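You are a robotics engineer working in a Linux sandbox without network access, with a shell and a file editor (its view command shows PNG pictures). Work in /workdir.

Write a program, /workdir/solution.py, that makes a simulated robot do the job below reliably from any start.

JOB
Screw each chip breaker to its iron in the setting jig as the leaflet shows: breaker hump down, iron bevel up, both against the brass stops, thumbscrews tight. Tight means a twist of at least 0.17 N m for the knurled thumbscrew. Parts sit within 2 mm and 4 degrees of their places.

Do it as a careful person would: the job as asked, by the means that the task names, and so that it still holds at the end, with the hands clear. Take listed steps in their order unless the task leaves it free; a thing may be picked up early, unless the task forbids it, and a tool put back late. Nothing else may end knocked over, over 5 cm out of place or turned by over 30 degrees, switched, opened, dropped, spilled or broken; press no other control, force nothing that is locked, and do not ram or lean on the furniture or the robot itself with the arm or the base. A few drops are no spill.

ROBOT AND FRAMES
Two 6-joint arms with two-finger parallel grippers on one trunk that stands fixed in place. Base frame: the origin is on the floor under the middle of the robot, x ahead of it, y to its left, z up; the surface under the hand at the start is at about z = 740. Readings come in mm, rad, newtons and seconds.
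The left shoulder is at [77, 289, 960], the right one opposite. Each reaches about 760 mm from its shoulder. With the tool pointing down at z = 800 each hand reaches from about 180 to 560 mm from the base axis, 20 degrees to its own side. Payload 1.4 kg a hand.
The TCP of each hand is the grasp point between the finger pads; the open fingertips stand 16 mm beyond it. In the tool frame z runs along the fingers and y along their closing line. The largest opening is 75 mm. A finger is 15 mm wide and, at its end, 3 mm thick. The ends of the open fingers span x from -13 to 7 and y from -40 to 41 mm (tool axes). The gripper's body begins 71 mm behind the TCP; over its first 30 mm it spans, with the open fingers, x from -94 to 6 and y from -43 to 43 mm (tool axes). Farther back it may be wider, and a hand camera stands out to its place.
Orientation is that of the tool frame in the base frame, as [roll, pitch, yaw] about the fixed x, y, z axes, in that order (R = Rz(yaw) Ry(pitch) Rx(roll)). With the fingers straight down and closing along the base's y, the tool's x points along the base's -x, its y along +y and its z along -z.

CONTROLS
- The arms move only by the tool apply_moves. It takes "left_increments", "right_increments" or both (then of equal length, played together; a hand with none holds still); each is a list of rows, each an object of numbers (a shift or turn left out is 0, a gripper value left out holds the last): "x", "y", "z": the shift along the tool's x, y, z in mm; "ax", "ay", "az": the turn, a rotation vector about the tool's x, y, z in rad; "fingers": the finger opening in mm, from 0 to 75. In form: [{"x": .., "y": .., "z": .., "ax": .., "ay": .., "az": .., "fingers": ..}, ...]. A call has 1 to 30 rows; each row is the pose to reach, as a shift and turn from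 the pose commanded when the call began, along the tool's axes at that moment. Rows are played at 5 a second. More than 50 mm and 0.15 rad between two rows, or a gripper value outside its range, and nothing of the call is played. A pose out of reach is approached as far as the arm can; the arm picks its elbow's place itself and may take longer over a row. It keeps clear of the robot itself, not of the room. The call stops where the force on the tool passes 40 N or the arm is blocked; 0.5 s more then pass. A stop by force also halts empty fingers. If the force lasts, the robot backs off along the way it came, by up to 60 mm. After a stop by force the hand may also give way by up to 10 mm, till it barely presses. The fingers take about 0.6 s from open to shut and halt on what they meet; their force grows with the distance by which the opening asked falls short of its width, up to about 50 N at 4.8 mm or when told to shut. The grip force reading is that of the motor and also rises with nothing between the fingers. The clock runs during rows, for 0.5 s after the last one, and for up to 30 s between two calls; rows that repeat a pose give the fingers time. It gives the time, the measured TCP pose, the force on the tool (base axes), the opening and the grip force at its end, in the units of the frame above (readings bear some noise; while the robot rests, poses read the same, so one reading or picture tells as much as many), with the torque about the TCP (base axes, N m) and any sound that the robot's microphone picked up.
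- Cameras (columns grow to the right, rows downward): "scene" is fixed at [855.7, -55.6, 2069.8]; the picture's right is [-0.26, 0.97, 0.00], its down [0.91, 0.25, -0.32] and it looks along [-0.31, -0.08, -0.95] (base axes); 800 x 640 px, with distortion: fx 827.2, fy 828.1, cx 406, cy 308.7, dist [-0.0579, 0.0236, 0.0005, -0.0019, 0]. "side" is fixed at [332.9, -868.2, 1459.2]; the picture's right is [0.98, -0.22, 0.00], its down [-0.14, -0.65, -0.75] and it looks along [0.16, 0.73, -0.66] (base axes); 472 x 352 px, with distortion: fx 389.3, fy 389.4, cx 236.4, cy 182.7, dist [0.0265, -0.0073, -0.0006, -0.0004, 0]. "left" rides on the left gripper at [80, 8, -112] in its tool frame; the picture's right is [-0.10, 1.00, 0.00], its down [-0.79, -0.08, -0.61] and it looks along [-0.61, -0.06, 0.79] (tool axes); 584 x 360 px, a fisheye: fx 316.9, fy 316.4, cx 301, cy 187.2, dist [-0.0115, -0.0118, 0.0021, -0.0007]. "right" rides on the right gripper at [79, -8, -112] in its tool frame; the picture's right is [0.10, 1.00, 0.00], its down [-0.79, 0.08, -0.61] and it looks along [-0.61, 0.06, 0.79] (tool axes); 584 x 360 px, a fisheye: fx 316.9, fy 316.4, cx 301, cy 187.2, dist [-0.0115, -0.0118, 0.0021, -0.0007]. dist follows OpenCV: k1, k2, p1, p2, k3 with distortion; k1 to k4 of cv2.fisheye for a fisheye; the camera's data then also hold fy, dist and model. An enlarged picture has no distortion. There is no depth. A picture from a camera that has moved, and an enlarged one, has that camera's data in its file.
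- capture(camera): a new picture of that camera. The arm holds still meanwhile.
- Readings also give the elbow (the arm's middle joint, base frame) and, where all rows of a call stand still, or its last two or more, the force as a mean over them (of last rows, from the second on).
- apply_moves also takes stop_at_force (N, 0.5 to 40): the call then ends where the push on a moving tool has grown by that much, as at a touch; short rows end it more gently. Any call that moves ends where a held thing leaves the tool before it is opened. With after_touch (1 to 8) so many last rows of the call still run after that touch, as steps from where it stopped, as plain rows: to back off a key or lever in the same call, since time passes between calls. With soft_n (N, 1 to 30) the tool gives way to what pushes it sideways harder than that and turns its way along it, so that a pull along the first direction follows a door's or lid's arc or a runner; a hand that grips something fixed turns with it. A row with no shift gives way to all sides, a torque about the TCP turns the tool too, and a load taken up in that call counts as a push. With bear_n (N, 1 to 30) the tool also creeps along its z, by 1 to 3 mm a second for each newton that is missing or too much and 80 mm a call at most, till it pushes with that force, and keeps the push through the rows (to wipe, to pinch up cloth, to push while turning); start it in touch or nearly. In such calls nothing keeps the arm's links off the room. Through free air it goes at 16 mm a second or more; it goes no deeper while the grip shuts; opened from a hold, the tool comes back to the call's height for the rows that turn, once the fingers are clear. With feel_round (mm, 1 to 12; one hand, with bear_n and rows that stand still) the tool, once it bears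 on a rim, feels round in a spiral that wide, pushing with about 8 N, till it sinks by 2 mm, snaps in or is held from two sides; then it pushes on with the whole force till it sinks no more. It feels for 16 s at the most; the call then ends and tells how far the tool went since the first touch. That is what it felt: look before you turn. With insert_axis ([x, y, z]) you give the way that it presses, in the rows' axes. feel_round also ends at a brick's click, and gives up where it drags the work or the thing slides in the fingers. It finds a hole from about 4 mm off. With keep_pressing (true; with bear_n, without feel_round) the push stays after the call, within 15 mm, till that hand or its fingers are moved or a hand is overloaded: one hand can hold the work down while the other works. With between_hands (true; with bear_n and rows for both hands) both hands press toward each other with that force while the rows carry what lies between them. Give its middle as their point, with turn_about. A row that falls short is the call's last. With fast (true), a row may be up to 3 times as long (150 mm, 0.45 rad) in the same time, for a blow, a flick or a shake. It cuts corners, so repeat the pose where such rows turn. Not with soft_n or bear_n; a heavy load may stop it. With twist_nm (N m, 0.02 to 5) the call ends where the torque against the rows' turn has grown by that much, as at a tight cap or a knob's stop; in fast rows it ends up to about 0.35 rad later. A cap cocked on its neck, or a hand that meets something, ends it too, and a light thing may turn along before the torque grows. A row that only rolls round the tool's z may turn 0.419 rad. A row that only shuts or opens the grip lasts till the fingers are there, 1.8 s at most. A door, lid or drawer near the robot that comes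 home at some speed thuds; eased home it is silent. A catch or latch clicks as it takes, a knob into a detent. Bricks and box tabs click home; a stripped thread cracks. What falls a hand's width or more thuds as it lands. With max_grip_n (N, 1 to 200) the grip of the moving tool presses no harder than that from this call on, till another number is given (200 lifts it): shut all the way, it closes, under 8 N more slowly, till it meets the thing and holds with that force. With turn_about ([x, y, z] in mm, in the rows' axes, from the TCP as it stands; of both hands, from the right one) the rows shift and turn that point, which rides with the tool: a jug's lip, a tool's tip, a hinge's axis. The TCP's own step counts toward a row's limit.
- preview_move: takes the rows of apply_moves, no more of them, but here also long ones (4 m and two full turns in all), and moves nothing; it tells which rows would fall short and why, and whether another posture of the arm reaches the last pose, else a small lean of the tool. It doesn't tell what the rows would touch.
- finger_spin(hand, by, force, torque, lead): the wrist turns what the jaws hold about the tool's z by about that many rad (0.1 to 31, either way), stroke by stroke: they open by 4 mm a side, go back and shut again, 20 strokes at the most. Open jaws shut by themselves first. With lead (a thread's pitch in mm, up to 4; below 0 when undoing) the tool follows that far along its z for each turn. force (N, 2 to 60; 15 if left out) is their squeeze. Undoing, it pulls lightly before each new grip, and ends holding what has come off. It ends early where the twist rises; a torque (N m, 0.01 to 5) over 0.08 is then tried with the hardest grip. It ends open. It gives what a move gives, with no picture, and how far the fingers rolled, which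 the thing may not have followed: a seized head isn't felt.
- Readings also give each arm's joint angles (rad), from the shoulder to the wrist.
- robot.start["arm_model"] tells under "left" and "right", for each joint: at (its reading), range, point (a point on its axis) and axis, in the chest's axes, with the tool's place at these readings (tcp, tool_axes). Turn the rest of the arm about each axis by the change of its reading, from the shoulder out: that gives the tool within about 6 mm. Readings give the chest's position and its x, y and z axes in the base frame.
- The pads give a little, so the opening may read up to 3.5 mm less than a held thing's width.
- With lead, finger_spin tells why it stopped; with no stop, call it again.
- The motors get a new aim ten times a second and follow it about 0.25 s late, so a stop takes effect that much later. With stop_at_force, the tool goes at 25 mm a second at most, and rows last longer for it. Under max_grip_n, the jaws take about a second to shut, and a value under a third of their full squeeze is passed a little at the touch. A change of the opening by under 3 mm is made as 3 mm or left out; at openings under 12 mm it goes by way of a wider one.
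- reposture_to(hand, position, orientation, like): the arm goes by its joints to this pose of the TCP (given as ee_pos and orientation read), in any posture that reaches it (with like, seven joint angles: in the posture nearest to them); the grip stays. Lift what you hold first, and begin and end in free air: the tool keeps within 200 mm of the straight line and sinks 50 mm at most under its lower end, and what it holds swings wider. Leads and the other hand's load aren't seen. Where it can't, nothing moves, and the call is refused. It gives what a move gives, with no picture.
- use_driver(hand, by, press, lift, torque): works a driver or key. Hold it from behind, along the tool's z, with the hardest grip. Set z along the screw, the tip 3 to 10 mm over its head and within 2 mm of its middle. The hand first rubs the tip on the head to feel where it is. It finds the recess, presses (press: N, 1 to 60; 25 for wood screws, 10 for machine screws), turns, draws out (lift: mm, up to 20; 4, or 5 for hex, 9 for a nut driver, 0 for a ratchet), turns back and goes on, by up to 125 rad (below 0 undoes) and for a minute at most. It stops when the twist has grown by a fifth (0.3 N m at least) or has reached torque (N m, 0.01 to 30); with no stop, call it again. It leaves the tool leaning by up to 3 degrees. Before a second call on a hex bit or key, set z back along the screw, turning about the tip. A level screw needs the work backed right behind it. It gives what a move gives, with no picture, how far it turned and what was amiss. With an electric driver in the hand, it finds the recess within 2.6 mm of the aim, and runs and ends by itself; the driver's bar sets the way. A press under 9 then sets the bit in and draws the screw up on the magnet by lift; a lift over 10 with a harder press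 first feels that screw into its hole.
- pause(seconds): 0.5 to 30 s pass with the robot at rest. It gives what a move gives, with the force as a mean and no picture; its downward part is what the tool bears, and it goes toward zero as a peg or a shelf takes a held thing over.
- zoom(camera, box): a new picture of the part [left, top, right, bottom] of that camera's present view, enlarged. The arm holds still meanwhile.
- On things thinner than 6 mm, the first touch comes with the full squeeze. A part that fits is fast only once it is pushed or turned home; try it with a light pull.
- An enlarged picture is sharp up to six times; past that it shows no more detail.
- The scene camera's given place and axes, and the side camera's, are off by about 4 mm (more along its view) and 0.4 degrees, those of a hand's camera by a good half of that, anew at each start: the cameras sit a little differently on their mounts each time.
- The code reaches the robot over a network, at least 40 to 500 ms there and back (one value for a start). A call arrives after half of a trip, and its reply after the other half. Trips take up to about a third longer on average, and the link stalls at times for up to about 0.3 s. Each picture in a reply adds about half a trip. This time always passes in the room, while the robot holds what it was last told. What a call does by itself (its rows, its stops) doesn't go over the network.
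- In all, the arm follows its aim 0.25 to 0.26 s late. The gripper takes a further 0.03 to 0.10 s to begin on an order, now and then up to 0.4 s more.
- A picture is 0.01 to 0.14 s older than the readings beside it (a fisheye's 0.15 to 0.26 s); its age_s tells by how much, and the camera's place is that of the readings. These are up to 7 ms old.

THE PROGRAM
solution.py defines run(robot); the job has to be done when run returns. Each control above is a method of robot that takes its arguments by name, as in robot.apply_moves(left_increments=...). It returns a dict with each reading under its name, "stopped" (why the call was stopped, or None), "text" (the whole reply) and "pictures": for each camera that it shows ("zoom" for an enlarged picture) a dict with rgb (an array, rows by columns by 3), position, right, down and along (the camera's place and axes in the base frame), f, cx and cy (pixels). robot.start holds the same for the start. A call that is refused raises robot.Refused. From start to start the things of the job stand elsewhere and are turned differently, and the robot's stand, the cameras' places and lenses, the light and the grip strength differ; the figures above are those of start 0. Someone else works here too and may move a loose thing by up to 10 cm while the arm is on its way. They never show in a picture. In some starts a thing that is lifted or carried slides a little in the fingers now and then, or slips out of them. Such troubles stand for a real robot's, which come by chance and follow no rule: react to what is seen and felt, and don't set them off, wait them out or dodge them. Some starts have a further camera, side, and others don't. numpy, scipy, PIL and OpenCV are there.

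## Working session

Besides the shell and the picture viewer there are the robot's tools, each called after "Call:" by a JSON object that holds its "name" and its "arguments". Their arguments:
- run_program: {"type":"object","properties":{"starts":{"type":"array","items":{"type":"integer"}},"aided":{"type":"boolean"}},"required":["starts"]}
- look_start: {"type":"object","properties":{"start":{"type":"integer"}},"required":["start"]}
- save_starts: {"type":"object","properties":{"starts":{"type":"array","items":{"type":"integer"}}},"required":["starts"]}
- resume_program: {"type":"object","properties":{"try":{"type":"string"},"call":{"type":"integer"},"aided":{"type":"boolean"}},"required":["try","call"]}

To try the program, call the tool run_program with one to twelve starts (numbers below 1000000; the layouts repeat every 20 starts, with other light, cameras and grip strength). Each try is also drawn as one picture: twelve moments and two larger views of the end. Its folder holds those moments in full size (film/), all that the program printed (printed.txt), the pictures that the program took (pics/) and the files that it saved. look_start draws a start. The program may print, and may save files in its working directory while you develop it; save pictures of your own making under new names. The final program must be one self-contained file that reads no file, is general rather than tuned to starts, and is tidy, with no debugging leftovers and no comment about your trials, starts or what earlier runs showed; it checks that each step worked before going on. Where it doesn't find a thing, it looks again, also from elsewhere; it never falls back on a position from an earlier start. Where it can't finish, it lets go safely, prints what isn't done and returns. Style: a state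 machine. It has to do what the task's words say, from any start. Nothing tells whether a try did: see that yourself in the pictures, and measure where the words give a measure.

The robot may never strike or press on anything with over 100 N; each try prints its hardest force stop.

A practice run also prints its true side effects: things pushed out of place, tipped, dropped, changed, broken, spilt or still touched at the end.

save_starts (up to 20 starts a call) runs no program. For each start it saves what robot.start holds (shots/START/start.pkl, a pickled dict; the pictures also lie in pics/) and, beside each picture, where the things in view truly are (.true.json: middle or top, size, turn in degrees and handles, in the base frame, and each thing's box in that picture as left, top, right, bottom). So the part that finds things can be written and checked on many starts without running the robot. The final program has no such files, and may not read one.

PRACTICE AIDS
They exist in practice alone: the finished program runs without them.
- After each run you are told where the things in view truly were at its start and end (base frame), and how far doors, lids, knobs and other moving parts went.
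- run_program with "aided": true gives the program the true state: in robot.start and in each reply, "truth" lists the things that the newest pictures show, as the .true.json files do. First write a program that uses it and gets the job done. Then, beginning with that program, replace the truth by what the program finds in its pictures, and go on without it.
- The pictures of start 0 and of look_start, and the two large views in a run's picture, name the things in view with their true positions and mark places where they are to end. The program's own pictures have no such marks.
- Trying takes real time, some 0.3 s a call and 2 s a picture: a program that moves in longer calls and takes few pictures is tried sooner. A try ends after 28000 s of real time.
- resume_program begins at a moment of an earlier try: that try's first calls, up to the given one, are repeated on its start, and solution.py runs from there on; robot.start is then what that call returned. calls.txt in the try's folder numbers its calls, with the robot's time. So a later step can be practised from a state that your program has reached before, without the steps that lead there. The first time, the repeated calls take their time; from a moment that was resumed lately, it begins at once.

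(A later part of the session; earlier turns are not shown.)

View /workdir/v/a.png

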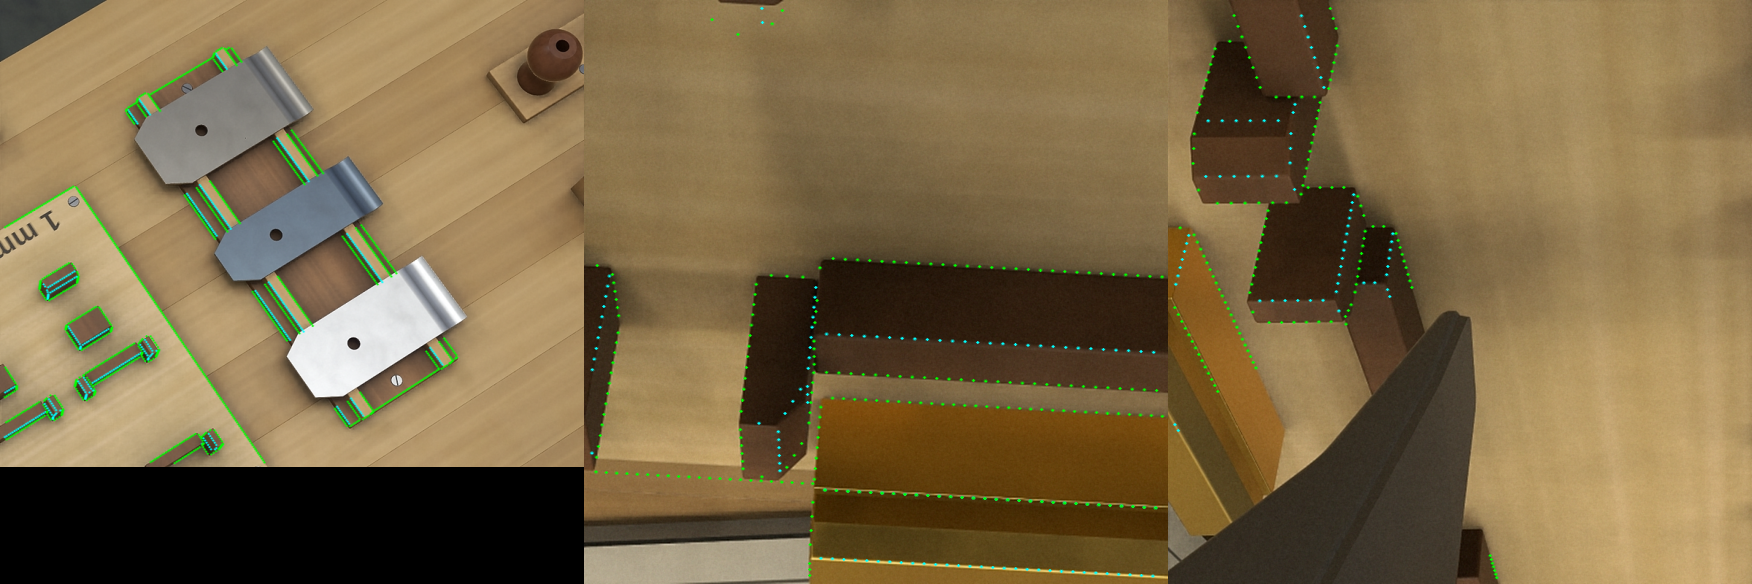

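```bash
cd /workdir; ls; ls dev; cat dev/base.py
```

```text
dev
pics
runs
shots
solution.py
start0
v
V0.pkl
__pycache__
ba.pkl
ba0.py
ba1.py
ba2.pkl
ba2.py
ba3.pkl
ba3.py
base.py
em.py
geo.py
geo2.py
kin.py
mont.py
o1.py
reg.pkl
t1.py
t2.py
import numpy as np, cv2, pickle, os, time
from scipy.spatial.transform import Rotation as Rot
def rv(v): return Rot.from_rotvec(v).as_matrix()
def lg(R): return Rot.from_matrix(R).as_rotvec()
def T_(R=None,p=(0,0,0)):
    T=np.eye(4); T[:3,3]=p
    if R is not None: T[:3,:3]=R
    return T
def inv(T): return T_(T[:3,:3].T,-T[:3,:3].T@T[:3,3])
def ap(T,P): return np.asarray(P,float)@T[:3,:3].T+T[:3,3]
def Rz(a): return rv([0,0,a])
DOWN=np.diag([-1.,1,-1])
def down(yaw=0,tilt=0,side=0):
    return Rz(np.radians(yaw))@DOWN@rv([0,np.radians(tilt),0])@rv([np.radians(side),0,0])
def pose(r,h): return T_(Rot.from_euler('xyz',r[h+'_orientation']).as_matrix(),r[h+'_ee_pos'])
def camT(p):
    R=np.array([p['right'],p['down'],p['along']]).T
    u,s,v=np.linalg.svd(R); return T_(u@v,p['position'])
def project(p,Pc):
    Pc=np.asarray(Pc,float); x=Pc[...,0]/Pc[...,2]; y=Pc[...,1]/Pc[...,2]
    m=p.get('model'); d=p.get('dist')
    if m=='fisheye':
        r=np.hypot(Pc[...,0],Pc[...,1])+1e-12; th=np.arctan2(r,Pc[...,2]); t2=th*th
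        td=th*(1+t2*(d[0]+t2*(d[1]+t2*(d[2]+t2*d[3])))); x=Pc[...,0]*td/r; y=Pc[...,1]*td/r
    elif d is not None:
        r2=x*x+y*y; k=1+r2*(d[0]+r2*(d[1]+r2*d[4]))
        x,y=x*k+2*d[2]*x*y+d[3]*(r2+2*x*x), y*k+d[2]*(r2+2*y*y)+2*d[3]*x*y
    return np.stack([p['f']*x+p['cx'],p.get('fy',p['f'])*y+p['cy']],-1)
def ortho(p,z,x0,x1,y0,y1,s,T=None):
    T=camT(p) if T is None else T
    X,Y=np.meshgrid(x1-np.arange(int((x1-x0)*s))/s,y1-np.arange(int((y1-y0)*s))/s,indexing='ij')
    uv=project(p,ap(inv(T),np.stack([X,Y,X*0+z],-1))).astype(np.float32)
    return cv2.remap(p['rgb'],uv[...,0],uv[...,1],cv2.INTER_CUBIC)
class Dev:
    def __init__(s,robot):
        s.robot=robot; s.r=robot.start; s.cmd={h:pose(s.r,h) for h in('left','right')}; s.log=[]; s.start=robot.start
    def mv(s,h,rows,**k):
        s.r=s.robot.apply_moves(**{h+'_increments':rows},**k); return s.r
    def goto(s,h,T,f=None,step=35,astep=0.14,hold=1,**k):
        C=s.cmd[h]; D=inv(C)@T; w=lg(D[:3,:3]); n=int(np.ceil(max(np.linalg.norm(D[:3,3])/step,np.linalg.norm(w)/astep,1)))
        if n+hold>30:
            M=C@T_(rv(w/2),D[:3,3]/2); s.goto(h,M,f,step,astep,0,**k); return s.goto(h,T,f,step,astep,hold,**k)
        rows=[]
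        for i in list(range(1,n+1))+[n]*hold:
            a=i/n; row=dict(zip(['x','y','z','ax','ay','az'],map(float,np.r_[D[:3,3]*a,w*a])))
            if f is not None: row['fingers']=f
            rows.append(row)
        s.mv(h,rows,**k); s.cmd[h]=T
        if s.r['stopped']: print('STOP',s.r['stopped']); s.cmd[h]=pose(s.r,h)
        return s.r
    def shot(s,name,cam,box=None):
        r=s.robot.capture(camera=cam) if box is None else s.robot.zoom(camera=cam,box=[float(b) for b in box])
        p=r['pictures'][cam if box is None else 'zoom']
        e=dict(name=name,cam=cam,pic=p,r={k:v for k,v in s.r.items() if k!='pictures'},cmd=dict(s.cmd),truth=r.get('truth'))
        s.log.append(e); cv2.imwrite(name+'.png',p['rgb'][...,::-1]); return p
    def zoom_at(s,name,cam,P,half):
        p0=s.start['pictures'][cam]
        T=camT(p0) if cam in('scene','side') else pose(s.r,cam)@inv(pose(s.start,cam))@camT(p0)
        u=project(p0,ap(inv(T),P)); H,W=p0['rgb'].shape[:2]
        return s.shot(name,cam,[max(0,u[0]-half),max(0,u[1]-half),min(W,u[0]+half),min(H,u[1]+half)])
    def save(s): pickle.dump(s.log,open('log.pkl','wb'))
def config(T,side):
    R=T[...,:3,:3]; z=R[...,2]; x=R[...,0]
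    W=T[...,:3,3]-44*x-166.5*z-np.array([60,300*side,960])
    az=np.arctan2(W[...,1],W[...,0]); e=np.stack([np.cos(az),np.sin(az),0*az],-1); n=np.stack([-np.sin(az),np.cos(az),0*az],-1)
    pitch=np.arctan2((z*e).sum(-1),-z[...,2]); sw=np.arcsin(np.clip((z*n).sum(-1),-1,1))
    r=np.hypot(W[...,0],W[...,1])-20-73.8*np.sin(pitch); h=W[...,2]+73.8*np.cos(pitch)
    a6=e*np.cos(pitch)[...,None]+np.array([0,0,1.])*np.sin(pitch)[...,None]
    return np.stack([az,r,h,pitch,sw,np.arctan2((a6*R[...,1]).sum(-1),-(a6*x).sum(-1))],-1)
def unconfig(c,side):
    az,r,h,pitch,sw,roll=c
    R=Rz(az)@rv([0,-pitch,0])@rv([sw,0,0])@DOWN@Rz(roll)
    W=Rz(az)@[r+20+73.8*np.sin(pitch),0,h-73.8*np.cos(pitch)]+np.array([60,300*side,960])
    return T_(R,W+44*R[:,0]+166.5*R[:,2])
def margin(T,side):
    az,r,h,pitch,sw,roll=np.moveaxis(config(T,side),-1,0)
    D=np.hypot(r,h); a,b=264.,252.3; el=np.arccos(np.clip((D*D-a*a-b*b)/(2*a*b),-1,1))
    q2=np.arctan2(r,h)-np.arctan2(b*np.sin(el),a+b*np.cos(el)); q5=np.pi-pitch-q2-el-.24
    return np.min([516-D,(1.536-np.abs(q5))*200,(2.059-np.abs(roll))*200,(2.8-el)*200,(1.5-np.abs(sw))*200],0)
SIDE=dict(left=1,right=-1)
def rowsfor(C,Ts,f=None):
    rows=[]
    for T in Ts:
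        D=inv(C)@T; row=dict(zip(['x','y','z','ax','ay','az'],map(float,np.r_[D[:3,3],lg(D[:3,:3])])))
        if f is not None: row['fingers']=float(f)
        rows.append(row)
    return rows
def go(s,h,T,f=None,step=35,hold=2,**k):
    sd=SIDE[h]; C=pose(s.r,h); a,b=config(C,sd),config(T,sd)
    assert margin(T,sd)>3,(T,margin(T,sd))
    n=int(np.ceil(1.3*max(np.linalg.norm(C[:3,3]-T[:3,3])/step,np.abs(b-a)[[0,3,4,5]].sum()/.14,.5)))
    u=np.arange(1,n+1)/n; u=.4*u+.6*(.5-.5*np.cos(np.pi*u))
    Ts=[unconfig(a+(b-a)*t,sd) for t in u]
    for t,M in zip(u,Ts): M[2,3]=C[2,3]+(T[2,3]-C[2,3])*t
    Ts+=[Ts[-1]]*hold
    while Ts:
        s.mv(h,rowsfor(C,Ts[:30],f),**k); C=Ts[:30][-1]; Ts=Ts[30:]
        if s.r['stopped']: print('STOP',s.r['stopped']); break
    return s.r
Dev.go=go
```

```bash
cd /workdir; cat dev/geo2.py; cat dev/em.py
```

```text
from base import *
from geo import prism,box,WID,normals,profiles,peak,bump,LIGHT,DARK,BRASS,TABLE,RAIL
class Shape:
    def __init__(s,solids,step=2.):
        s.planes=np.tile([0,0,0,1.],(len(solids),max(len(o['N']) for o in solids),1)); s.mat=np.array([o['mat'] for o in solids]+[TABLE])
        s.V=np.zeros((len(solids),max(len(o['V']) for o in solids),3)); rows=[]
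        for k,o in enumerate(solids):
            s.planes[k,:len(o['N'])]=o['N']; s.V[k,:len(o['V'])]=o['V']
            for i,j,a,b in o['E']:
                L=np.linalg.norm(o['V'][j]-o['V'][i]); n=max(1,int((L-1.5)/step))
                rows+=[(k,i,j,a,b,(.75+t*(L-1.5))/L) for t in (np.arange(n)+.5)/n]
        r=np.array(rows); s.k,s.i,s.j,fa,fb=r[:,:5].astype(int).T; s.a=r[:,5]
        A,B=s.V[s.k,s.i],s.V[s.k,s.j]; s.X=A+(B-A)*s.a[:,None]; s.D=(B-A)/np.linalg.norm(B-A,axis=1)[:,None]
        s.na,s.nb=s.planes[s.k,fa,:3],s.planes[s.k,fb,:3]
    def hit(s,o,D):
        n=s.planes.transpose(1,0,2); lo=np.zeros((len(D),len(s.planes)),np.float32); hi=lo+np.inf; D=D.astype(np.float32)
        for q in n:
            den=D@q[:,:3].T.astype(np.float32)+1e-9; u=(q[:,3]-q[:,:3]@o).astype(np.float32)/den
            lo=np.where(den<0,np.maximum(lo,u),lo); hi=np.where(den>0,np.minimum(hi,u),hi)
        lo[lo>=hi]=np.inf; k=lo.argmin(1); t=lo[np.arange(len(D)),k]
        return t,np.where(np.isfinite(t),k,-1)
def samples(S,occ,p,T,crease=False):
    o=T[:3,3]; v=o-S.X; fa=(S.na*v).sum(1)>0; fb=(S.nb*v).sum(1)>0; Pc=ap(inv(T),S.X); uv=project(p,Pc); H,W=p['rgb'].shape[:2]
    ok=((fa|fb) if crease else (fa!=fb))&(Pc[:,2]>10)&(uv[:,0]>6)&(uv[:,0]<W-6)&(uv[:,1]>6)&(uv[:,1]<H-6)
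    i=np.flatnonzero(ok); X=S.X[i]; D=S.D[i]; v=v[i]; d=np.linalg.norm(v,axis=1)
    n=np.cross(D,v); n/=np.linalg.norm(n,axis=1)[:,None]; n*=np.sign((n*(S.na+S.nb)[i]).sum(1))[:,None]
    sc=(d/p['f']*3)[:,None]*n
    t,k0=S.hit(o,n*.05-v); _,k1=S.hit(o,sc-v); _,k2=S.hit(o,-sc-v)
    ok=(t>1-.6/d)&(k2==S.k[i])&(S.mat[k0]==S.mat[k1])
    for O,M in occ:
        Mi=inv(M); ok&=O.hit(ap(Mi,o),(sc-v)@Mi[:3,:3].T)[1]<0
    i=i[ok]
    return dict(k=S.k[i],i=S.i[i],j=S.j[i],a=S.a[i],X=S.X[i],D=S.D[i],n=n[ok],own=S.mat[S.k[i]],back=S.mat[k1[ok]],sil=(fa!=fb)[i])
from geo import gripper,measure,draw
GR=Shape(gripper(75),50)
def polar(sm): return np.where((sm['own']==DARK)&np.isin(sm['back'],(LIGHT,TABLE,RAIL)),1,np.where((sm['own']==RAIL)&(sm['back']==DARK),-1,0))
def gn(f,n,scale,L,it=4):
    x=np.zeros(n)
    for _ in range(it):
        r=f(x); J=np.array([(f(x+np.eye(n)[i]*scale[i]*1e-3)-r)/1e-3 for i in range(n)]).T; w=1/(1+(r/L)**2)
        x=x-scale*np.linalg.solve(J.T@(J*w[:,None])+np.eye(n)*L*L*4,J.T@(w*r))
    return x,f(x)
def refine(S,occ,p,T,Ls=(8,5,3,2)):
    for L in Ls:
        sm=samples(S,occ(T),p,T); q,m,v,pol=measure(p,T,sm,L); ok=(pol!=0)&(v>5)
        X=sm['X'][ok]; q=q[ok]; m=m[ok]
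        x,r=gn(lambda x:((project(p,ap(inv(bump(T,x)),X))-q)*m).sum(1),6,np.array([10,10,10,.05,.05,.05]),L/4); T=bump(T,x)
    return T,int((np.abs(r)<.7).sum()),int((pol!=0).sum()),round(float(np.median(np.abs(r))),2)
def coarse(S,occ,p,T,ang=.2,top=4):
    sm=samples(S,occ,p,T); pol=polar(sm); ok=np.flatnonzero(pol); ok=ok[np.linspace(0,len(ok)-1,220).astype(int)]; X,D,n=sm['X'][ok],sm['D'][ok],sm['n'][ok]
    u,t,m=normals(p,T,X,D,n); m=m*pol[ok,None]; st=3/317
    g=np.log(cv2.GaussianBlur(p['rgb'].astype(np.float32).sum(2),(0,0),st*p['f']*.7)+20); gx=cv2.Sobel(g,-1,1,0); gy=cv2.Sobel(g,-1,0,1)
    a=np.arange(-ang,ang+1e-6,st); Pc=ap(inv(T),X); res=[]; c=np.array([0,-.2,1.])
    A=np.stack(np.meshgrid(a,a,[0]),-1).reshape(-1,3); Rs=Rot.from_rotvec(A).as_matrix()
    for roll in np.radians([-5,-2.5,0,2.5,5]):
      for dz in(-12,0,12):
        M=T_(rv(c*roll),c*dz)
        uv=project(p,ap(M,Pc)@Rs.transpose(0,2,1)).astype(np.float32)
        sc=cv2.remap(gx,uv[...,0],uv[...,1],cv2.INTER_LINEAR)*m[:,0]+cv2.remap(gy,uv[...,0],uv[...,1],cv2.INTER_LINEAR)*m[:,1]
        sc=np.clip(sc,-.5,.5).mean(1); k=sc.argmax(); res.append((sc[k],T@inv(T_(Rs[k])@M)))
    res.sort(key=lambda x:-x[0]); return res[:top]
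def station(p):
    S=[box(p['px0'],p['px1'],p['py0'],p['py1'],0,p['pz'],LIGHT)]; z=p['pz']
    for k,y in(('n',p['yn']),('m',0),('w',p['yw'])):
        h=WID[k]/2
        for x,po in((p['b1'],p['po']),(p['b2'],p['po2'])):
            S.append(box(x-p['bw']/2,x+p['bw']/2,y-h,y+h,z,p['bz'],DARK))
            for s in(1,-1):
                a=h+p['gap']; b=a+p['pt']
                S.append(prism([(y+s*a,z),(y+s*b,z),(y+s*b,p['ph']),(y+s*(a+p['pc']),p['ph']),(y+s*a,p['ph']-p['pch'])],0,x+po-p['pw']/2,x+po+p['pw']/2,DARK))
        S.append(box(p['kx0'],p['kx1'],y-p['k'+k],y+p['k'+k],z,p['kz'],DARK))
        t=p['t'+k]; o=dict(n=-.5,m=0,w=.5)[k]
        S.append(prism([(t,z),(t-p['tl'],z),(t-p['tl'],p['th']),(t-p['tc'],p['th']),(t,p['th']-p['tch'])],1,y-p['ty'],y+p['ty'],DARK))
        S.append(box(0,p['sx1'],y-h,y+h,z,p['s1z'],BRASS))
        S.append(prism([(p['sx0']+o,p['s1z']),(p['sx1'],p['s1z']),(p['sx1'],p['sz']),(p['sx0']+p['sc']+o,p['sz'])],1,y-h,y+h,BRASS))
    S.append(box(p['hx0'],p['hx1'],p['hy0'],p['hy1'],0,p['hz'],DARK))
    for c,a,b,r in((p['ry'],p['rb0'],p['rb1'],(p['r1'],p['r2'])),(p['iy'],p['ib0'],p['ib1'],(p['i1'],p['i2']))):
        S.append(box(p['rx0'],p['rx1'],c+a,c+b,0,p['rz'],DARK))
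        for y in r: S.append(box(p['rrx0'],p['rrx1'],c+y-p['rw']/2,c+y+p['rw']/2,p['rz'],p['rt'],RAIL))
    return S
def truth_occ(truth,J):
    o=[]
    for t in truth:
        c=np.array(t['centre'])-J; l,w,_=t['size']
        if 'iron' in t['name'] or t['name'].endswith('breaker'):
            R=Rz(np.radians(t['yaw']))[:2,:2]; o.append(prism(np.array([(-l/2-1,-w/2-1),(l/2+1,-w/2-1),(l/2+1,w/2+1),(-l/2-1,w/2+1)])@R.T+c[:2],2,15,19,8))
        elif 'thumb' in t['name']: o.append(box(c[0]-14,c[0]+14,c[1]-14,c[1]+14,0,c[2]+12,8))
    return Shape(o,50)
from geo2 import *
from kin import Kin
P,poses,views=pickle.load(open('ba3.pkl','rb'))
np.set_printoptions(linewidth=200,suppress=True,precision=1)
for s in(1,3,17):
  st=pickle.load(open(f'/workdir/shots/{s}/start.pkl','rb'))
  for h in('left','right'):
    K=Kin(st,h); A=[];y=[]
    for v in views:
        if v[1][0]!=s or v[0][0]!=h[0] or 'z' in v[0]: continue
        t=T_(None,v[7]+[2.3,0,0])@poses[v[1]]@v[3]; rd=pose(v[5],h); q=np.array(v[5][h+'_joint angles'])[[0,1,3,4,5,6]]
        T,ax,pt=K.fk(q,True); Jg=np.r_[np.cross(ax,T[:3,3]-pt).T,ax.T*200]
        e=np.r_[t[:3,3]-rd[:3,3],lg(t[:3,:3]@rd[:3,:3].T)*200]
        com=ap(T,[-44,0,-100]); tau=np.array([np.cross(com-pt[i],[0,0,-1])@ax[i] for i in range(6)])/300
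        A.append(np.c_[Jg,Jg[:,1:5]*tau[1:5],np.r_[np.eye(3),np.zeros((3,3))],np.r_[T[:3,:3],np.zeros((3,3))],np.r_[np.zeros((3,3)),T[:3,:3]*200]]); y.append(e)
    A=np.concatenate(A); y=np.concatenate(y); sg=np.r_[[.05]*6,[.02]*4,[20]*3,[3]*3,[.005]*3]
    x=np.linalg.solve(A.T@A+np.diag(1/sg**2),A.T@y); r=(y-A@x).reshape(-1,6)
    print(s,h,len(r),'q',np.degrees(x[:6]),'c',np.degrees(x[6:10]),'base',x[10:13],'tool',x[13:16],np.degrees(x[16:]),'| raw',y.reshape(-1,6).mean(0),'res',r.std(0))
```

View /workdir/start0/pics/000_scene.png

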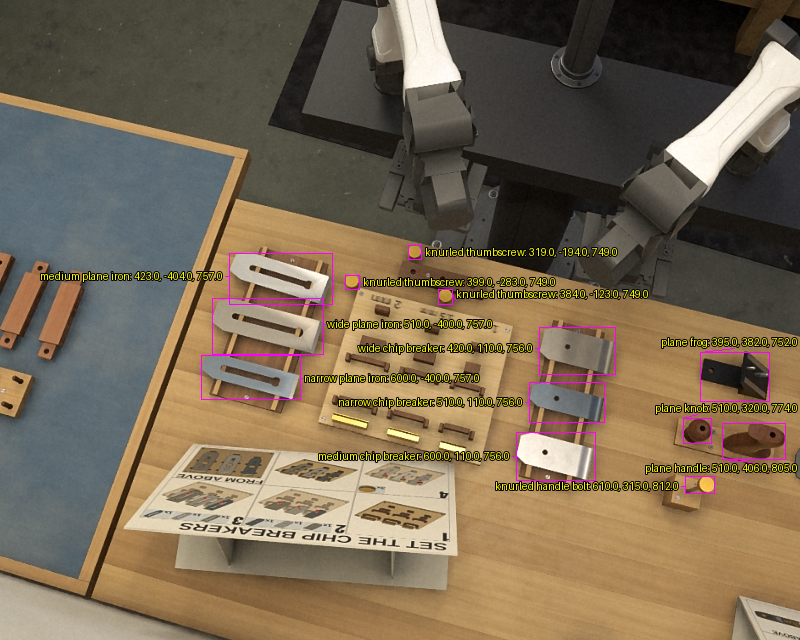

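```bash
cd /workdir; cat dev/geo.py; cat dev/kin.py; cat dev/mont.py; cd dev; python3 -c "
import pickle
P,poses,views=pickle.load(open('ba3.pkl','rb'))
print({k:round(float(v),2) for k,v in P.items()})
import numpy as np
st=pickle.load(open('/workdir/shots/0/start.pkl','rb'))
print(st.keys()); print(st['arm_model'])
print({k:v for k,v in st['pictures']['left'].items() if k!='rgb'})
"
```

```text
from base import *
from scipy.ndimage import map_coordinates, gaussian_filter
from scipy.optimize import least_squares
LIGHT,DARK,BRASS,TABLE,RAIL=1,2,3,0,4
def prism(poly,axis,a,b,mat):
    poly=np.array(poly,float); n=len(poly)
    V=np.concatenate([np.insert(poly,axis,a,1),np.insert(poly,axis,b,1)])
    F=[list(range(n)),list(range(n,2*n))]+[[i,(i+1)%n,(i+1)%n+n,i+n] for i in range(n)]
    c=V.mean(0); N=[]
    for f in F:
        m=np.cross(V[f[1]]-V[f[0]],V[f[2]]-V[f[1]]); m/=np.linalg.norm(m)
        if m@(V[f[0]]-c)<0: m=-m
        N.append(np.r_[m,m@V[f[0]]])
    E=[(i,(i+1)%n,0,2+i) for i in range(n)]+[(i+n,(i+1)%n+n,1,2+i) for i in range(n)]+[(i,i+n,2+(i-1)%n,2+i) for i in range(n)]
    return dict(V=V,N=np.array(N),E=np.array(E),mat=mat)
def box(x0,x1,y0,y1,z0,z1,mat): return prism([(x0,y0),(x1,y0),(x1,y1),(x0,y1)],2,z0,z1,mat)
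P0=dict(pz=10,px0=-219,px1=22,py0=-137,py1=124,yn=80,yw=-88,b1=-26.5,b2=-98.5,bw=8,bz=22,pw=12,pt=7.5,gap=.5,ph=31,pc=3,pch=5,
 kx0=-137,kx1=-121,kz=24,kn=12.5,km=17.5,kw=20.5,tn=-161,tm=-173,tw=-183,tl=11,th=31,tc=4,tch=5,ty=12,
 sx1=13,sz=31,sx0=1.5,hx0=-284,hx1=-252,hy0=-79,hy1=69,hz=16,
 ry=240,rb0=-44,rb1=44,r1=33,r2=-32.5,rw=8,rx0=-248,rx1=22,rz=6,rt=16,rrx0=-248,rrx1=22,
 iy=-270,ib0=-51,ib1=71,i1=56,i2=-43)
WID=dict(n=41,m=51,w=57)
def station(p):
    S=[box(p['px0'],p['px1'],p['py0'],p['py1'],0,p['pz'],LIGHT)]; z=p['pz']
    for k,y in(('n',p['yn']),('m',0),('w',p['yw'])):
        h=WID[k]/2
        for x in(p['b1'],p['b2']):
            S.append(box(x-p['bw']/2,x+p['bw']/2,y-h,y+h,z,p['bz'],DARK))
            for s in(1,-1):
                a=h+p['gap']; b=a+p['pt']
                S.append(prism([(y+s*a,z),(y+s*b,z),(y+s*b,p['ph']),(y+s*(a+p['pc']),p['ph']),(y+s*a,p['ph']-p['pch'])],0,x+p.get('po',2)-p['pw']/2,x+p.get('po',2)+p['pw']/2,DARK))
        S.append(box(p['kx0'],p['kx1'],y-p['k'+k],y+p['k'+k],z,p['kz'],DARK))
        t=p['t'+k]
        S.append(prism([(t,z),(t-p['tl'],z),(t-p['tl'],p['th']),(t-p['tc'],p['th']),(t,p['th']-p['tch'])],1,y-p['ty'],y+p['ty'],DARK))
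        S.append(box(0,p['sx1'],y-h,y+h,z,p.get('s1z',24),BRASS))
        S.append(prism([(p['sx0']+(dict(n=-.5,m=0,w=.5)[k]),p.get('s1z',24)),(p['sx1'],p.get('s1z',24)),(p['sx1'],p['sz']),(p['sx0']+p.get('sc',3)+(dict(n=-.5,m=0,w=.5)[k]),p['sz'])],1,y-h,y+h,BRASS))
    S.append(box(p['hx0'],p['hx1'],p['hy0'],p['hy1'],0,p['hz'],DARK))
    for c,a,b,r in((p['ry'],p['rb0'],p['rb1'],(p['r1'],p['r2'])),(p['iy'],p['ib0'],p['ib1'],(p['i1'],p['i2']))):
        S.append(box(p['rx0'],p['rx1'],c+a,c+b,0,p['rz'],DARK))
        for y in r: S.append(box(p['rrx0'],p['rrx1'],c+y-p['rw']/2,c+y+p['rw']/2,p['rz'],p['rt'],RAIL))
    return S
def cast(S,o,D):
    t=np.full(len(D),np.inf); m=np.full(len(D),-1)
    for k,s in enumerate(S):
        N=s['N']; den=D@N[:,:3].T; num=N[:,3]-N[:,:3]@o
        with np.errstate(divide='ignore',invalid='ignore'): u=num/den
        a=np.where(den<0,u,-np.inf).max(1); b=np.where(den>0,u,np.inf).min(1)
        hit=(a<b)&(a>0)&(a<t); t[hit]=a[hit]; m[hit]=k
    return t,m
def gripper(w):
    G=[box(-110,10,-60,60,-140,-66,9),box(-110,12,-110,110,-140,-71,9)]
    for s in(1,-1):
        a=w/2-3
        G.append(prism([(s*a,20),(s*(a+9),20),(s*(a+18),-10),(s*(a+45),-60),(s*(a+45),-80),(s*a,-80)],0,-18,11,9))
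        G.append(prism([(11,20),(-10,20),(-55,-35),(-100,-55),(-100,-80),(11,-80)],1,s*a,s*(a+12),9))
    return G
def moved(S,T):
    out=[]
    for s in S:
        n=s['N'][:,:3]@T[:3,:3].T; out.append(dict(s,V=ap(T,s['V']),N=np.c_[n,s['N'][:,3]+n@T[:3,3]]))
    return out
def samples(S,occ,p,T,step=2.,crease=False):
    o=T[:3,3]; Ti=inv(T); rows=[]
    for k,s in enumerate(S):
        front=s['N'][:,:3]@o-s['N'][:,3]>0
        for i,j,fa,fb in s['E']:
            sil=front[fa]!=front[fb]
            if not(sil or (crease and front[fa])): continue
            L=np.linalg.norm(s['V'][j]-s['V'][i]); n=max(1,int((L-1.5)/step))
            out=s['N'][fa,:3]+s['N'][fb,:3]
            for a in (np.arange(n)+.5)/n: rows.append((k,i,j,(.75+a*(L-1.5))/L,sil,*out))
    r=np.array(rows); k,i,j=r[:,:3].astype(int).T; a=r[:,3]
    A=np.array([S[x]['V'][y] for x,y in zip(k,i)]); B=np.array([S[x]['V'][y] for x,y in zip(k,j)])
    X=A+(B-A)*a[:,None]; D=(B-A)/np.linalg.norm(B-A,axis=1)[:,None]
    n=np.cross(D,X-o); n/=np.linalg.norm(n,axis=1)[:,None]; n*=np.sign((n*r[:,5:]).sum(1))[:,None]
    Pc=ap(Ti,X); uv=project(p,Pc); H,W=p['rgb'].shape[:2]
    ok=(Pc[:,2]>10)&(uv[:,0]>8)&(uv[:,0]<W-8)&(uv[:,1]>8)&(uv[:,1]<H-8)
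    A=S+occ; mats=np.array([s['mat'] for s in A]+[TABLE])
    t,m=cast(A,o,X+n*.05-o); ok&=t>1-.6/np.linalg.norm(X-o,axis=1)
    sc=np.linalg.norm(X-o,axis=1)[:,None]/p['f']*3
    _,m1=cast(A,o,X+n*sc-o); _,m2=cast(A,o,X-n*sc-o); _,m3=cast(A,o,X+n*sc*.2-o)
    ok&=(m2==k)&(mats[m1]==mats[m3])
    return dict(k=k[ok],i=i[ok],j=j[ok],a=a[ok],X=X[ok],D=D[ok],n=n[ok],own=mats[k[ok]],back=mats[m1[ok]],sil=r[ok,4]>0)
def normals(p,T,X,D,n):
    Ti=inv(T); u=project(p,ap(Ti,X)); t=project(p,ap(Ti,X+D*.1))-u; t/=np.linalg.norm(t,axis=1)[:,None]
    m=np.c_[-t[:,1],t[:,0]]; m*=np.sign(((project(p,ap(Ti,X+n*.1))-u)*m).sum(1))[:,None]
    return u,t,m
def profiles(img,u,t,m,L):
    s=np.arange(-L-2,L+2.01,.5); out=0
    for b in(-1,0,1):
        q=(u[:,None]+m[:,None]*s[None,:,None]+b*t[:,None]).astype(np.float32)
        out=out+cv2.remap(img,q[...,0],q[...,1],cv2.INTER_LINEAR,borderMode=cv2.BORDER_REPLICATE)
    return s,out/3
def peak(s,g,L,sig=None):
    w=np.abs(s)<=L; gg=np.where(w,g,-1)*(1 if sig is None else np.exp(-.5*(s/sig)**2))
    loc=(g>=np.roll(g,1,1))&(g>=np.roll(g,-1,1)); k=np.where(loc,gg,-1).argmax(1); k=np.clip(k,2,len(s)-3); r=np.arange(len(g))
    a,b,c=g[r,k-2],g[r,k],g[r,k+2]
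    return s[k]+np.clip((a-c)/(2*(a-2*b+c)-1e-9),-1,1),np.where(loc[r,k],b,0)
def measure(p,T,sm,L):
    img=cv2.GaussianBlur(p['rgb'].astype(np.float32),(0,0),.7)
    u,t,m=normals(p,T,sm['X'],sm['D'],sm['n']); s,pr=profiles(img,u,t,m,L)
    G=np.roll(pr,-2,1)-np.roll(pr,2,1); y=G.sum(2)/3
    pol=np.where((sm['own']==DARK)&np.isin(sm['back'],(LIGHT,TABLE,RAIL)),1,np.where((sm['own']==RAIL)&(sm['back']==DARK),-1,0))
    g=np.where(pol[:,None]!=0,y*pol[:,None],np.linalg.norm(G,axis=2)/1.7)
    d,v=peak(s,g,L,L)
    return u+m*d[:,None],m,v,pol
def draw(p,T,sm,sc=1):
    im=cv2.resize(p['rgb'][...,::-1],None,fx=sc,fy=sc,interpolation=cv2.INTER_CUBIC)
    for u,s in zip((project(p,ap(inv(T),sm['X']))+.5)*sc-.5,sm['sil']): cv2.circle(im,(int(round(u[0]*16)),int(round(u[1]*16))),14,(0,255,0) if s else (255,255,0),-1,cv2.LINE_AA,4)
    return im
def bump(T,x): return T@T_(rv(x[3:6]),x[:3])
def refine(S,occ,p,T,Ls=(8,5,3,2),step=2.,prior=(10,.1)):
    T0=T
    for L in Ls:
        sm=samples(S,occ,p,T,step); q,m,v,pol=measure(p,T,sm,L); ok=(pol!=0)&(v>6)
        X=sm['X'][ok]; q=q[ok]; m=m[ok]
        def f(x):
            Tn=bump(T,x); return ((project(p,ap(inv(Tn),X))-q)*m).sum(1)
        r=least_squares(f,np.zeros(6),loss='cauchy',f_scale=L/4,x_scale=[1,1,1,.005,.005,.005]); T=bump(T,r.x)
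    return T,(np.abs(r.fun)<1).sum(),(pol!=0).sum(),np.median(np.abs(r.fun))
def coarse(S,occ,p,T,ang=.12,top=6):
    sm=samples(S,occ,p,T,4.); ok=(sm['own']==DARK)&np.isin(sm['back'],(LIGHT,TABLE)); X,D,n=sm['X'][ok],sm['D'][ok],sm['n'][ok]
    u,t,m=normals(p,T,X,D,n); st=3/317 if p['f']<2000 else 1.5/1300
    g=np.log(cv2.GaussianBlur(p['rgb'].astype(np.float32).sum(2),(0,0),st*p['f']*.8)+20); gx=cv2.Sobel(g,-1,1,0); gy=cv2.Sobel(g,-1,0,1)
    a=np.arange(-ang,ang+1e-6,st); Pc=ap(inv(T),X); res=[]; c=Pc.mean(0)
    A=np.stack(np.meshgrid(a,a,[0]),-1).reshape(-1,3); Rs=Rot.from_rotvec(A).as_matrix()
    for roll in np.radians([-4,-2,0,2,4]):
      for dz in(-12,0,12):
        M=T_(rv(c/np.linalg.norm(c)*roll),c/np.linalg.norm(c)*dz)
        uv=project(p,np.einsum('aij,nj->ani',Rs,ap(M,Pc))).astype(np.float32)
        sc=cv2.remap(gx,uv[...,0],uv[...,1],cv2.INTER_LINEAR)*m[:,0]+cv2.remap(gy,uv[...,0],uv[...,1],cv2.INTER_LINEAR)*m[:,1]
        sc=np.clip(sc,-.5,.5).mean(1); k=sc.argmax(); res.append((sc[k],T@inv(T_(Rs[k])@M)))
    res.sort(key=lambda x:-x[0]); return res[:top]
from base import *
class Kin:
    def __init__(s,start,h):
        m=start['arm_model'][h]; c=np.array(start['chest position']); k=[0,1,3,4,5,6]
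        s.at=np.array(m['at'])[k]; s.rng=np.array(m['range'])[k]; s.pt=np.array(m['point'])[k]+c; s.ax=np.array(m['axis'])[k]
        s.ax/=np.linalg.norm(s.ax,axis=1)[:,None]
        u,_,v=np.linalg.svd(np.array(m['tool_axes']).T); s.T0=T_(u@v,np.array(m['tcp'])+c)
    def fk(s,q,full=False):
        T=np.eye(4); A=[];P=[]
        for i in range(6):
            A.append(T[:3,:3]@s.ax[i]); P.append(ap(T,s.pt[i]))
            R=cv2.Rodrigues(s.ax[i]*(q[i]-s.at[i]))[0]; T=T@T_(R,s.pt[i]-R@s.pt[i])
        T=T@s.T0
        return (T,np.array(A),np.array(P)) if full else T
def ik(T,side):
    R=T[...,:3,:3]; z=R[...,2]; x=R[...,0]
    W=T[...,:3,3]-44*x-166.5*z-np.array([60,300*side,960])
    az=np.arctan2(W[...,1],W[...,0]); e=np.stack([np.cos(az),np.sin(az),0*az],-1); n=np.stack([-np.sin(az),np.cos(az),0*az],-1)
    pitch=np.arctan2((z*e).sum(-1),-z[...,2])
    sw=np.arcsin(np.clip((z*n).sum(-1),-1,1))
    r=np.hypot(W[...,0],W[...,1])-20-73.8*np.sin(pitch); h=W[...,2]+73.8*np.cos(pitch)
    D=np.hypot(r,h); a,b=264.,252.3
    el=np.arccos(np.clip((D*D-a*a-b*b)/(2*a*b),-1,1))
    q2=np.arctan2(r,h)-np.arctan2(b*np.sin(el),a+b*np.cos(el))
    a6=e*np.cos(pitch)[...,None]+np.array([0,0,1.])*np.sin(pitch)[...,None]
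    roll=np.arctan2((a6*R[...,1]).sum(-1),-(a6*x).sum(-1))
    return az,q2,el,np.pi-pitch-q2-el,sw,roll,D
if __name__=='__main__':
    st=pickle.load(open('/workdir/shots/0/start.pkl','rb'))
    for h,sd in(('left',1),('right',-1)):
        K=Kin(st,h)
        for q in ([.5,.3,1.5,1.3,1.57,.5],[.2,.9,.9,.6,1.2,-1],[-.3,1.1,.3,.6,1.9,1.7]):
            print(h,q,np.round(ik(K.fk(q),sd),3))
    L=pickle.load(open('/workdir/runs/005_start0/log.pkl','rb'))
    for e in L[7:25:2]:
        K=Kin(st,'right'); q=np.array(e['r']['right_joint angles'])[[0,1,3,4,5,6]]; D=inv(pose(e['r'],'right'))@K.fk(q); print(D[:3,3].round(2),np.degrees(lg(D[:3,:3])).round(2), np.round(ik(pose(e['r'],'right'),-1)[-1]))
import cv2,numpy as np,sys
def mont(out,files,cols=3,sz=500):
    I=[]
    for f in files:
        i=cv2.imread(f) if isinstance(f,str) else f
        s=sz/max(i.shape[:2]); i=cv2.resize(i,None,fx=s,fy=s,interpolation=cv2.INTER_AREA if s<1 else cv2.INTER_CUBIC)
        if isinstance(f,str): cv2.putText(i,f.split('/')[-1][:-4],(4,14),0,0.5,(255,255,0),1)
        I.append(i)
    h=max(i.shape[0] for i in I); w=max(i.shape[1] for i in I)
    rows=(len(I)+cols-1)//cols; M=np.zeros((rows*h,cols*w,3),np.uint8)
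    for k,i in enumerate(I): M[k//cols*h:k//cols*h+i.shape[0],k%cols*w:k%cols*w+i.shape[1]]=i
    cv2.imwrite(out,M)
if __name__=='__main__': mont('/workdir/v/'+sys.argv[1]+'.png',sys.argv[4:],int(sys.argv[2]),int(sys.argv[3]))
{'pz': 11.88, 'px0': -219.57, 'px1': 22.16, 'py0': -139.48, 'py1': 129.34, 'yn': 80.0, 'yw': -88.0, 'b1': -26.15, 'b2': -98.17, 'bw': 7.82, 'bz': 23.47, 'pw': 11.74, 'pt': 7.38, 'gap': 0.54, 'ph': 34.04, 'pc': 2.91, 'pch': 6.76, 'kx0': -136.12, 'kx1': -118.92, 'kz': 26.1, 'kn': 12.41, 'km': 17.43, 'kw': 20.43, 'tn': -159.62, 'tm': -171.29, 'tw': -180.93, 'tl': 9.79, 'th': 34.17, 'tc': 2.89, 'tch': 3.79, 'ty': 11.92, 'sx1': 12.52, 'sz': 34.14, 'sx0': 0.03, 'hx0': -286.17, 'hx1': -254.31, 'hy0': -79.98, 'hy1': 69.89, 'hz': 13.75, 'ry': 237.85, 'rb0': -44.72, 'rb1': 43.9, 'r1': 32.07, 'r2': -32.89, 'rw': 7.53, 'rx0': -250.18, 'rx1': 18.31, 'rz': 6.51, 'rt': 16.0, 'rrx0': -249.86, 'rrx1': 19.24, 'iy': -271.12, 'ib0': -50.02, 'ib1': 68.36, 'i1': 56.26, 'i2': -43.6, 'po': 5.95, 's1z': 26.54, 'sc': 4.6, 'po2': 3.94, 's2z': 27.0}
dict_keys(['stopped', 'text', 'time_s', 'left_ee_pos', 'left_orientation', 'left_force', 'left_wrist_torque', 'left_grip_width', 'left_gripper_force', 'left_joint angles', 'left_elbow', 'right_ee_pos', 'right_orientation', 'right_force', 'right_wrist_torque', 'right_grip_width', 'right_gripper_force', 'right_joint angles', 'right_elbow', 'chest position', 'chest axes', 'pictures', 'arm_model'])
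{'left': {'at': [0.56165, 0.31067, 0.0, 1.51425, 1.31371, 1.56661, 0.5592], 'range': [[-2.58309, 3.01942], [-1.53589, 2.05949], [0.0, 0.0], [0.03491, 3.05433], [-1.53589, 1.53589], [0.03491, 3.10669], [-2.05949, 2.05949]], 'point': [[60.0, 300.0, -40.9], [76.9, 289.3, 0.0], [76.9, 289.3, 0.0], [145.2, 246.3, 251.4], [358.7, 112.0, 247.8], [392.3, 90.9, 174.0], [358.9, 111.8, 138.5]], 'axis': [[0.0, 0.0, -1.0], [0.5325, 0.8464, 0.0], [0.0, 0.0, 0.0], [0.5325, 0.8464, 0.0], [0.5325, 0.8464, 0.0], [0.8464, -0.5325, 0.0029], [-0.0002, 0.0051, 1.0]], 'slides': [False, False, False, False, False, False, False], 'tcp': [314.9, 111.2, 7.5], 'tool_axes': [[-1.0, 0.0023, -0.0003], [0.0023, 1.0, -0.0051], [0.0002, -0.0051, -1.0]]}, 'right': {'at': [0.48293, 0.1768, 0.0, 1.52332, 1.43571, 1.56626, 0.48066], 'range': [[-2.58309, 3.01942], [-1.53589, 2.05949], [0.0, 0.0], [0.03491, 3.05433], [-1.53589, 1.53589], [0.03491, 3.10669], [-2.05949, 2.05949]], 'point': [[60.0, -300.0, -40.9], [77.7, -290.7, 0.0], [77.7, -290.7, 0.0], [118.8, -269.1, 259.9], [340.8, -152.7, 287.8], [376.2, -134.2, 214.0], [341.3, -152.3, 178.5]], 'axis': [[0.0, 0.0, 1.0], [-0.4644, 0.8856, 0.0], [0.0, 0.0, 0.0], [-0.4644, 0.8856, 0.0], [-0.4644, 0.8856, 0.0], [-0.8856, -0.4644, -0.0058], [0.003, 0.0067, -1.0]], 'slides': [False, False, False, False, False, False, False], 'tcp': [297.7, -151.5, 47.4], 'tool_axes': [[-1.0, -0.0022, -0.003], [-0.0023, 1.0, 0.0067], [0.003, 0.0067, -1.0]]}}
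{'position': array([ 235.5,  119.1, 1077.9]), 'right': array([ 0.098 ,  0.9952, -0.0057]), 'down': array([ 0.7873, -0.0741,  0.6122]), 'along': array([ 0.6088, -0.0644, -0.7907]), 'f': 316.9, 'cx': 301.0, 'cy': 187.2, 'fy': 316.4, 'dist': array([-0.0115, -0.0118,  0.0021, -0.0007]), 'model': 'fisheye', 'age_s': 0.205}
```

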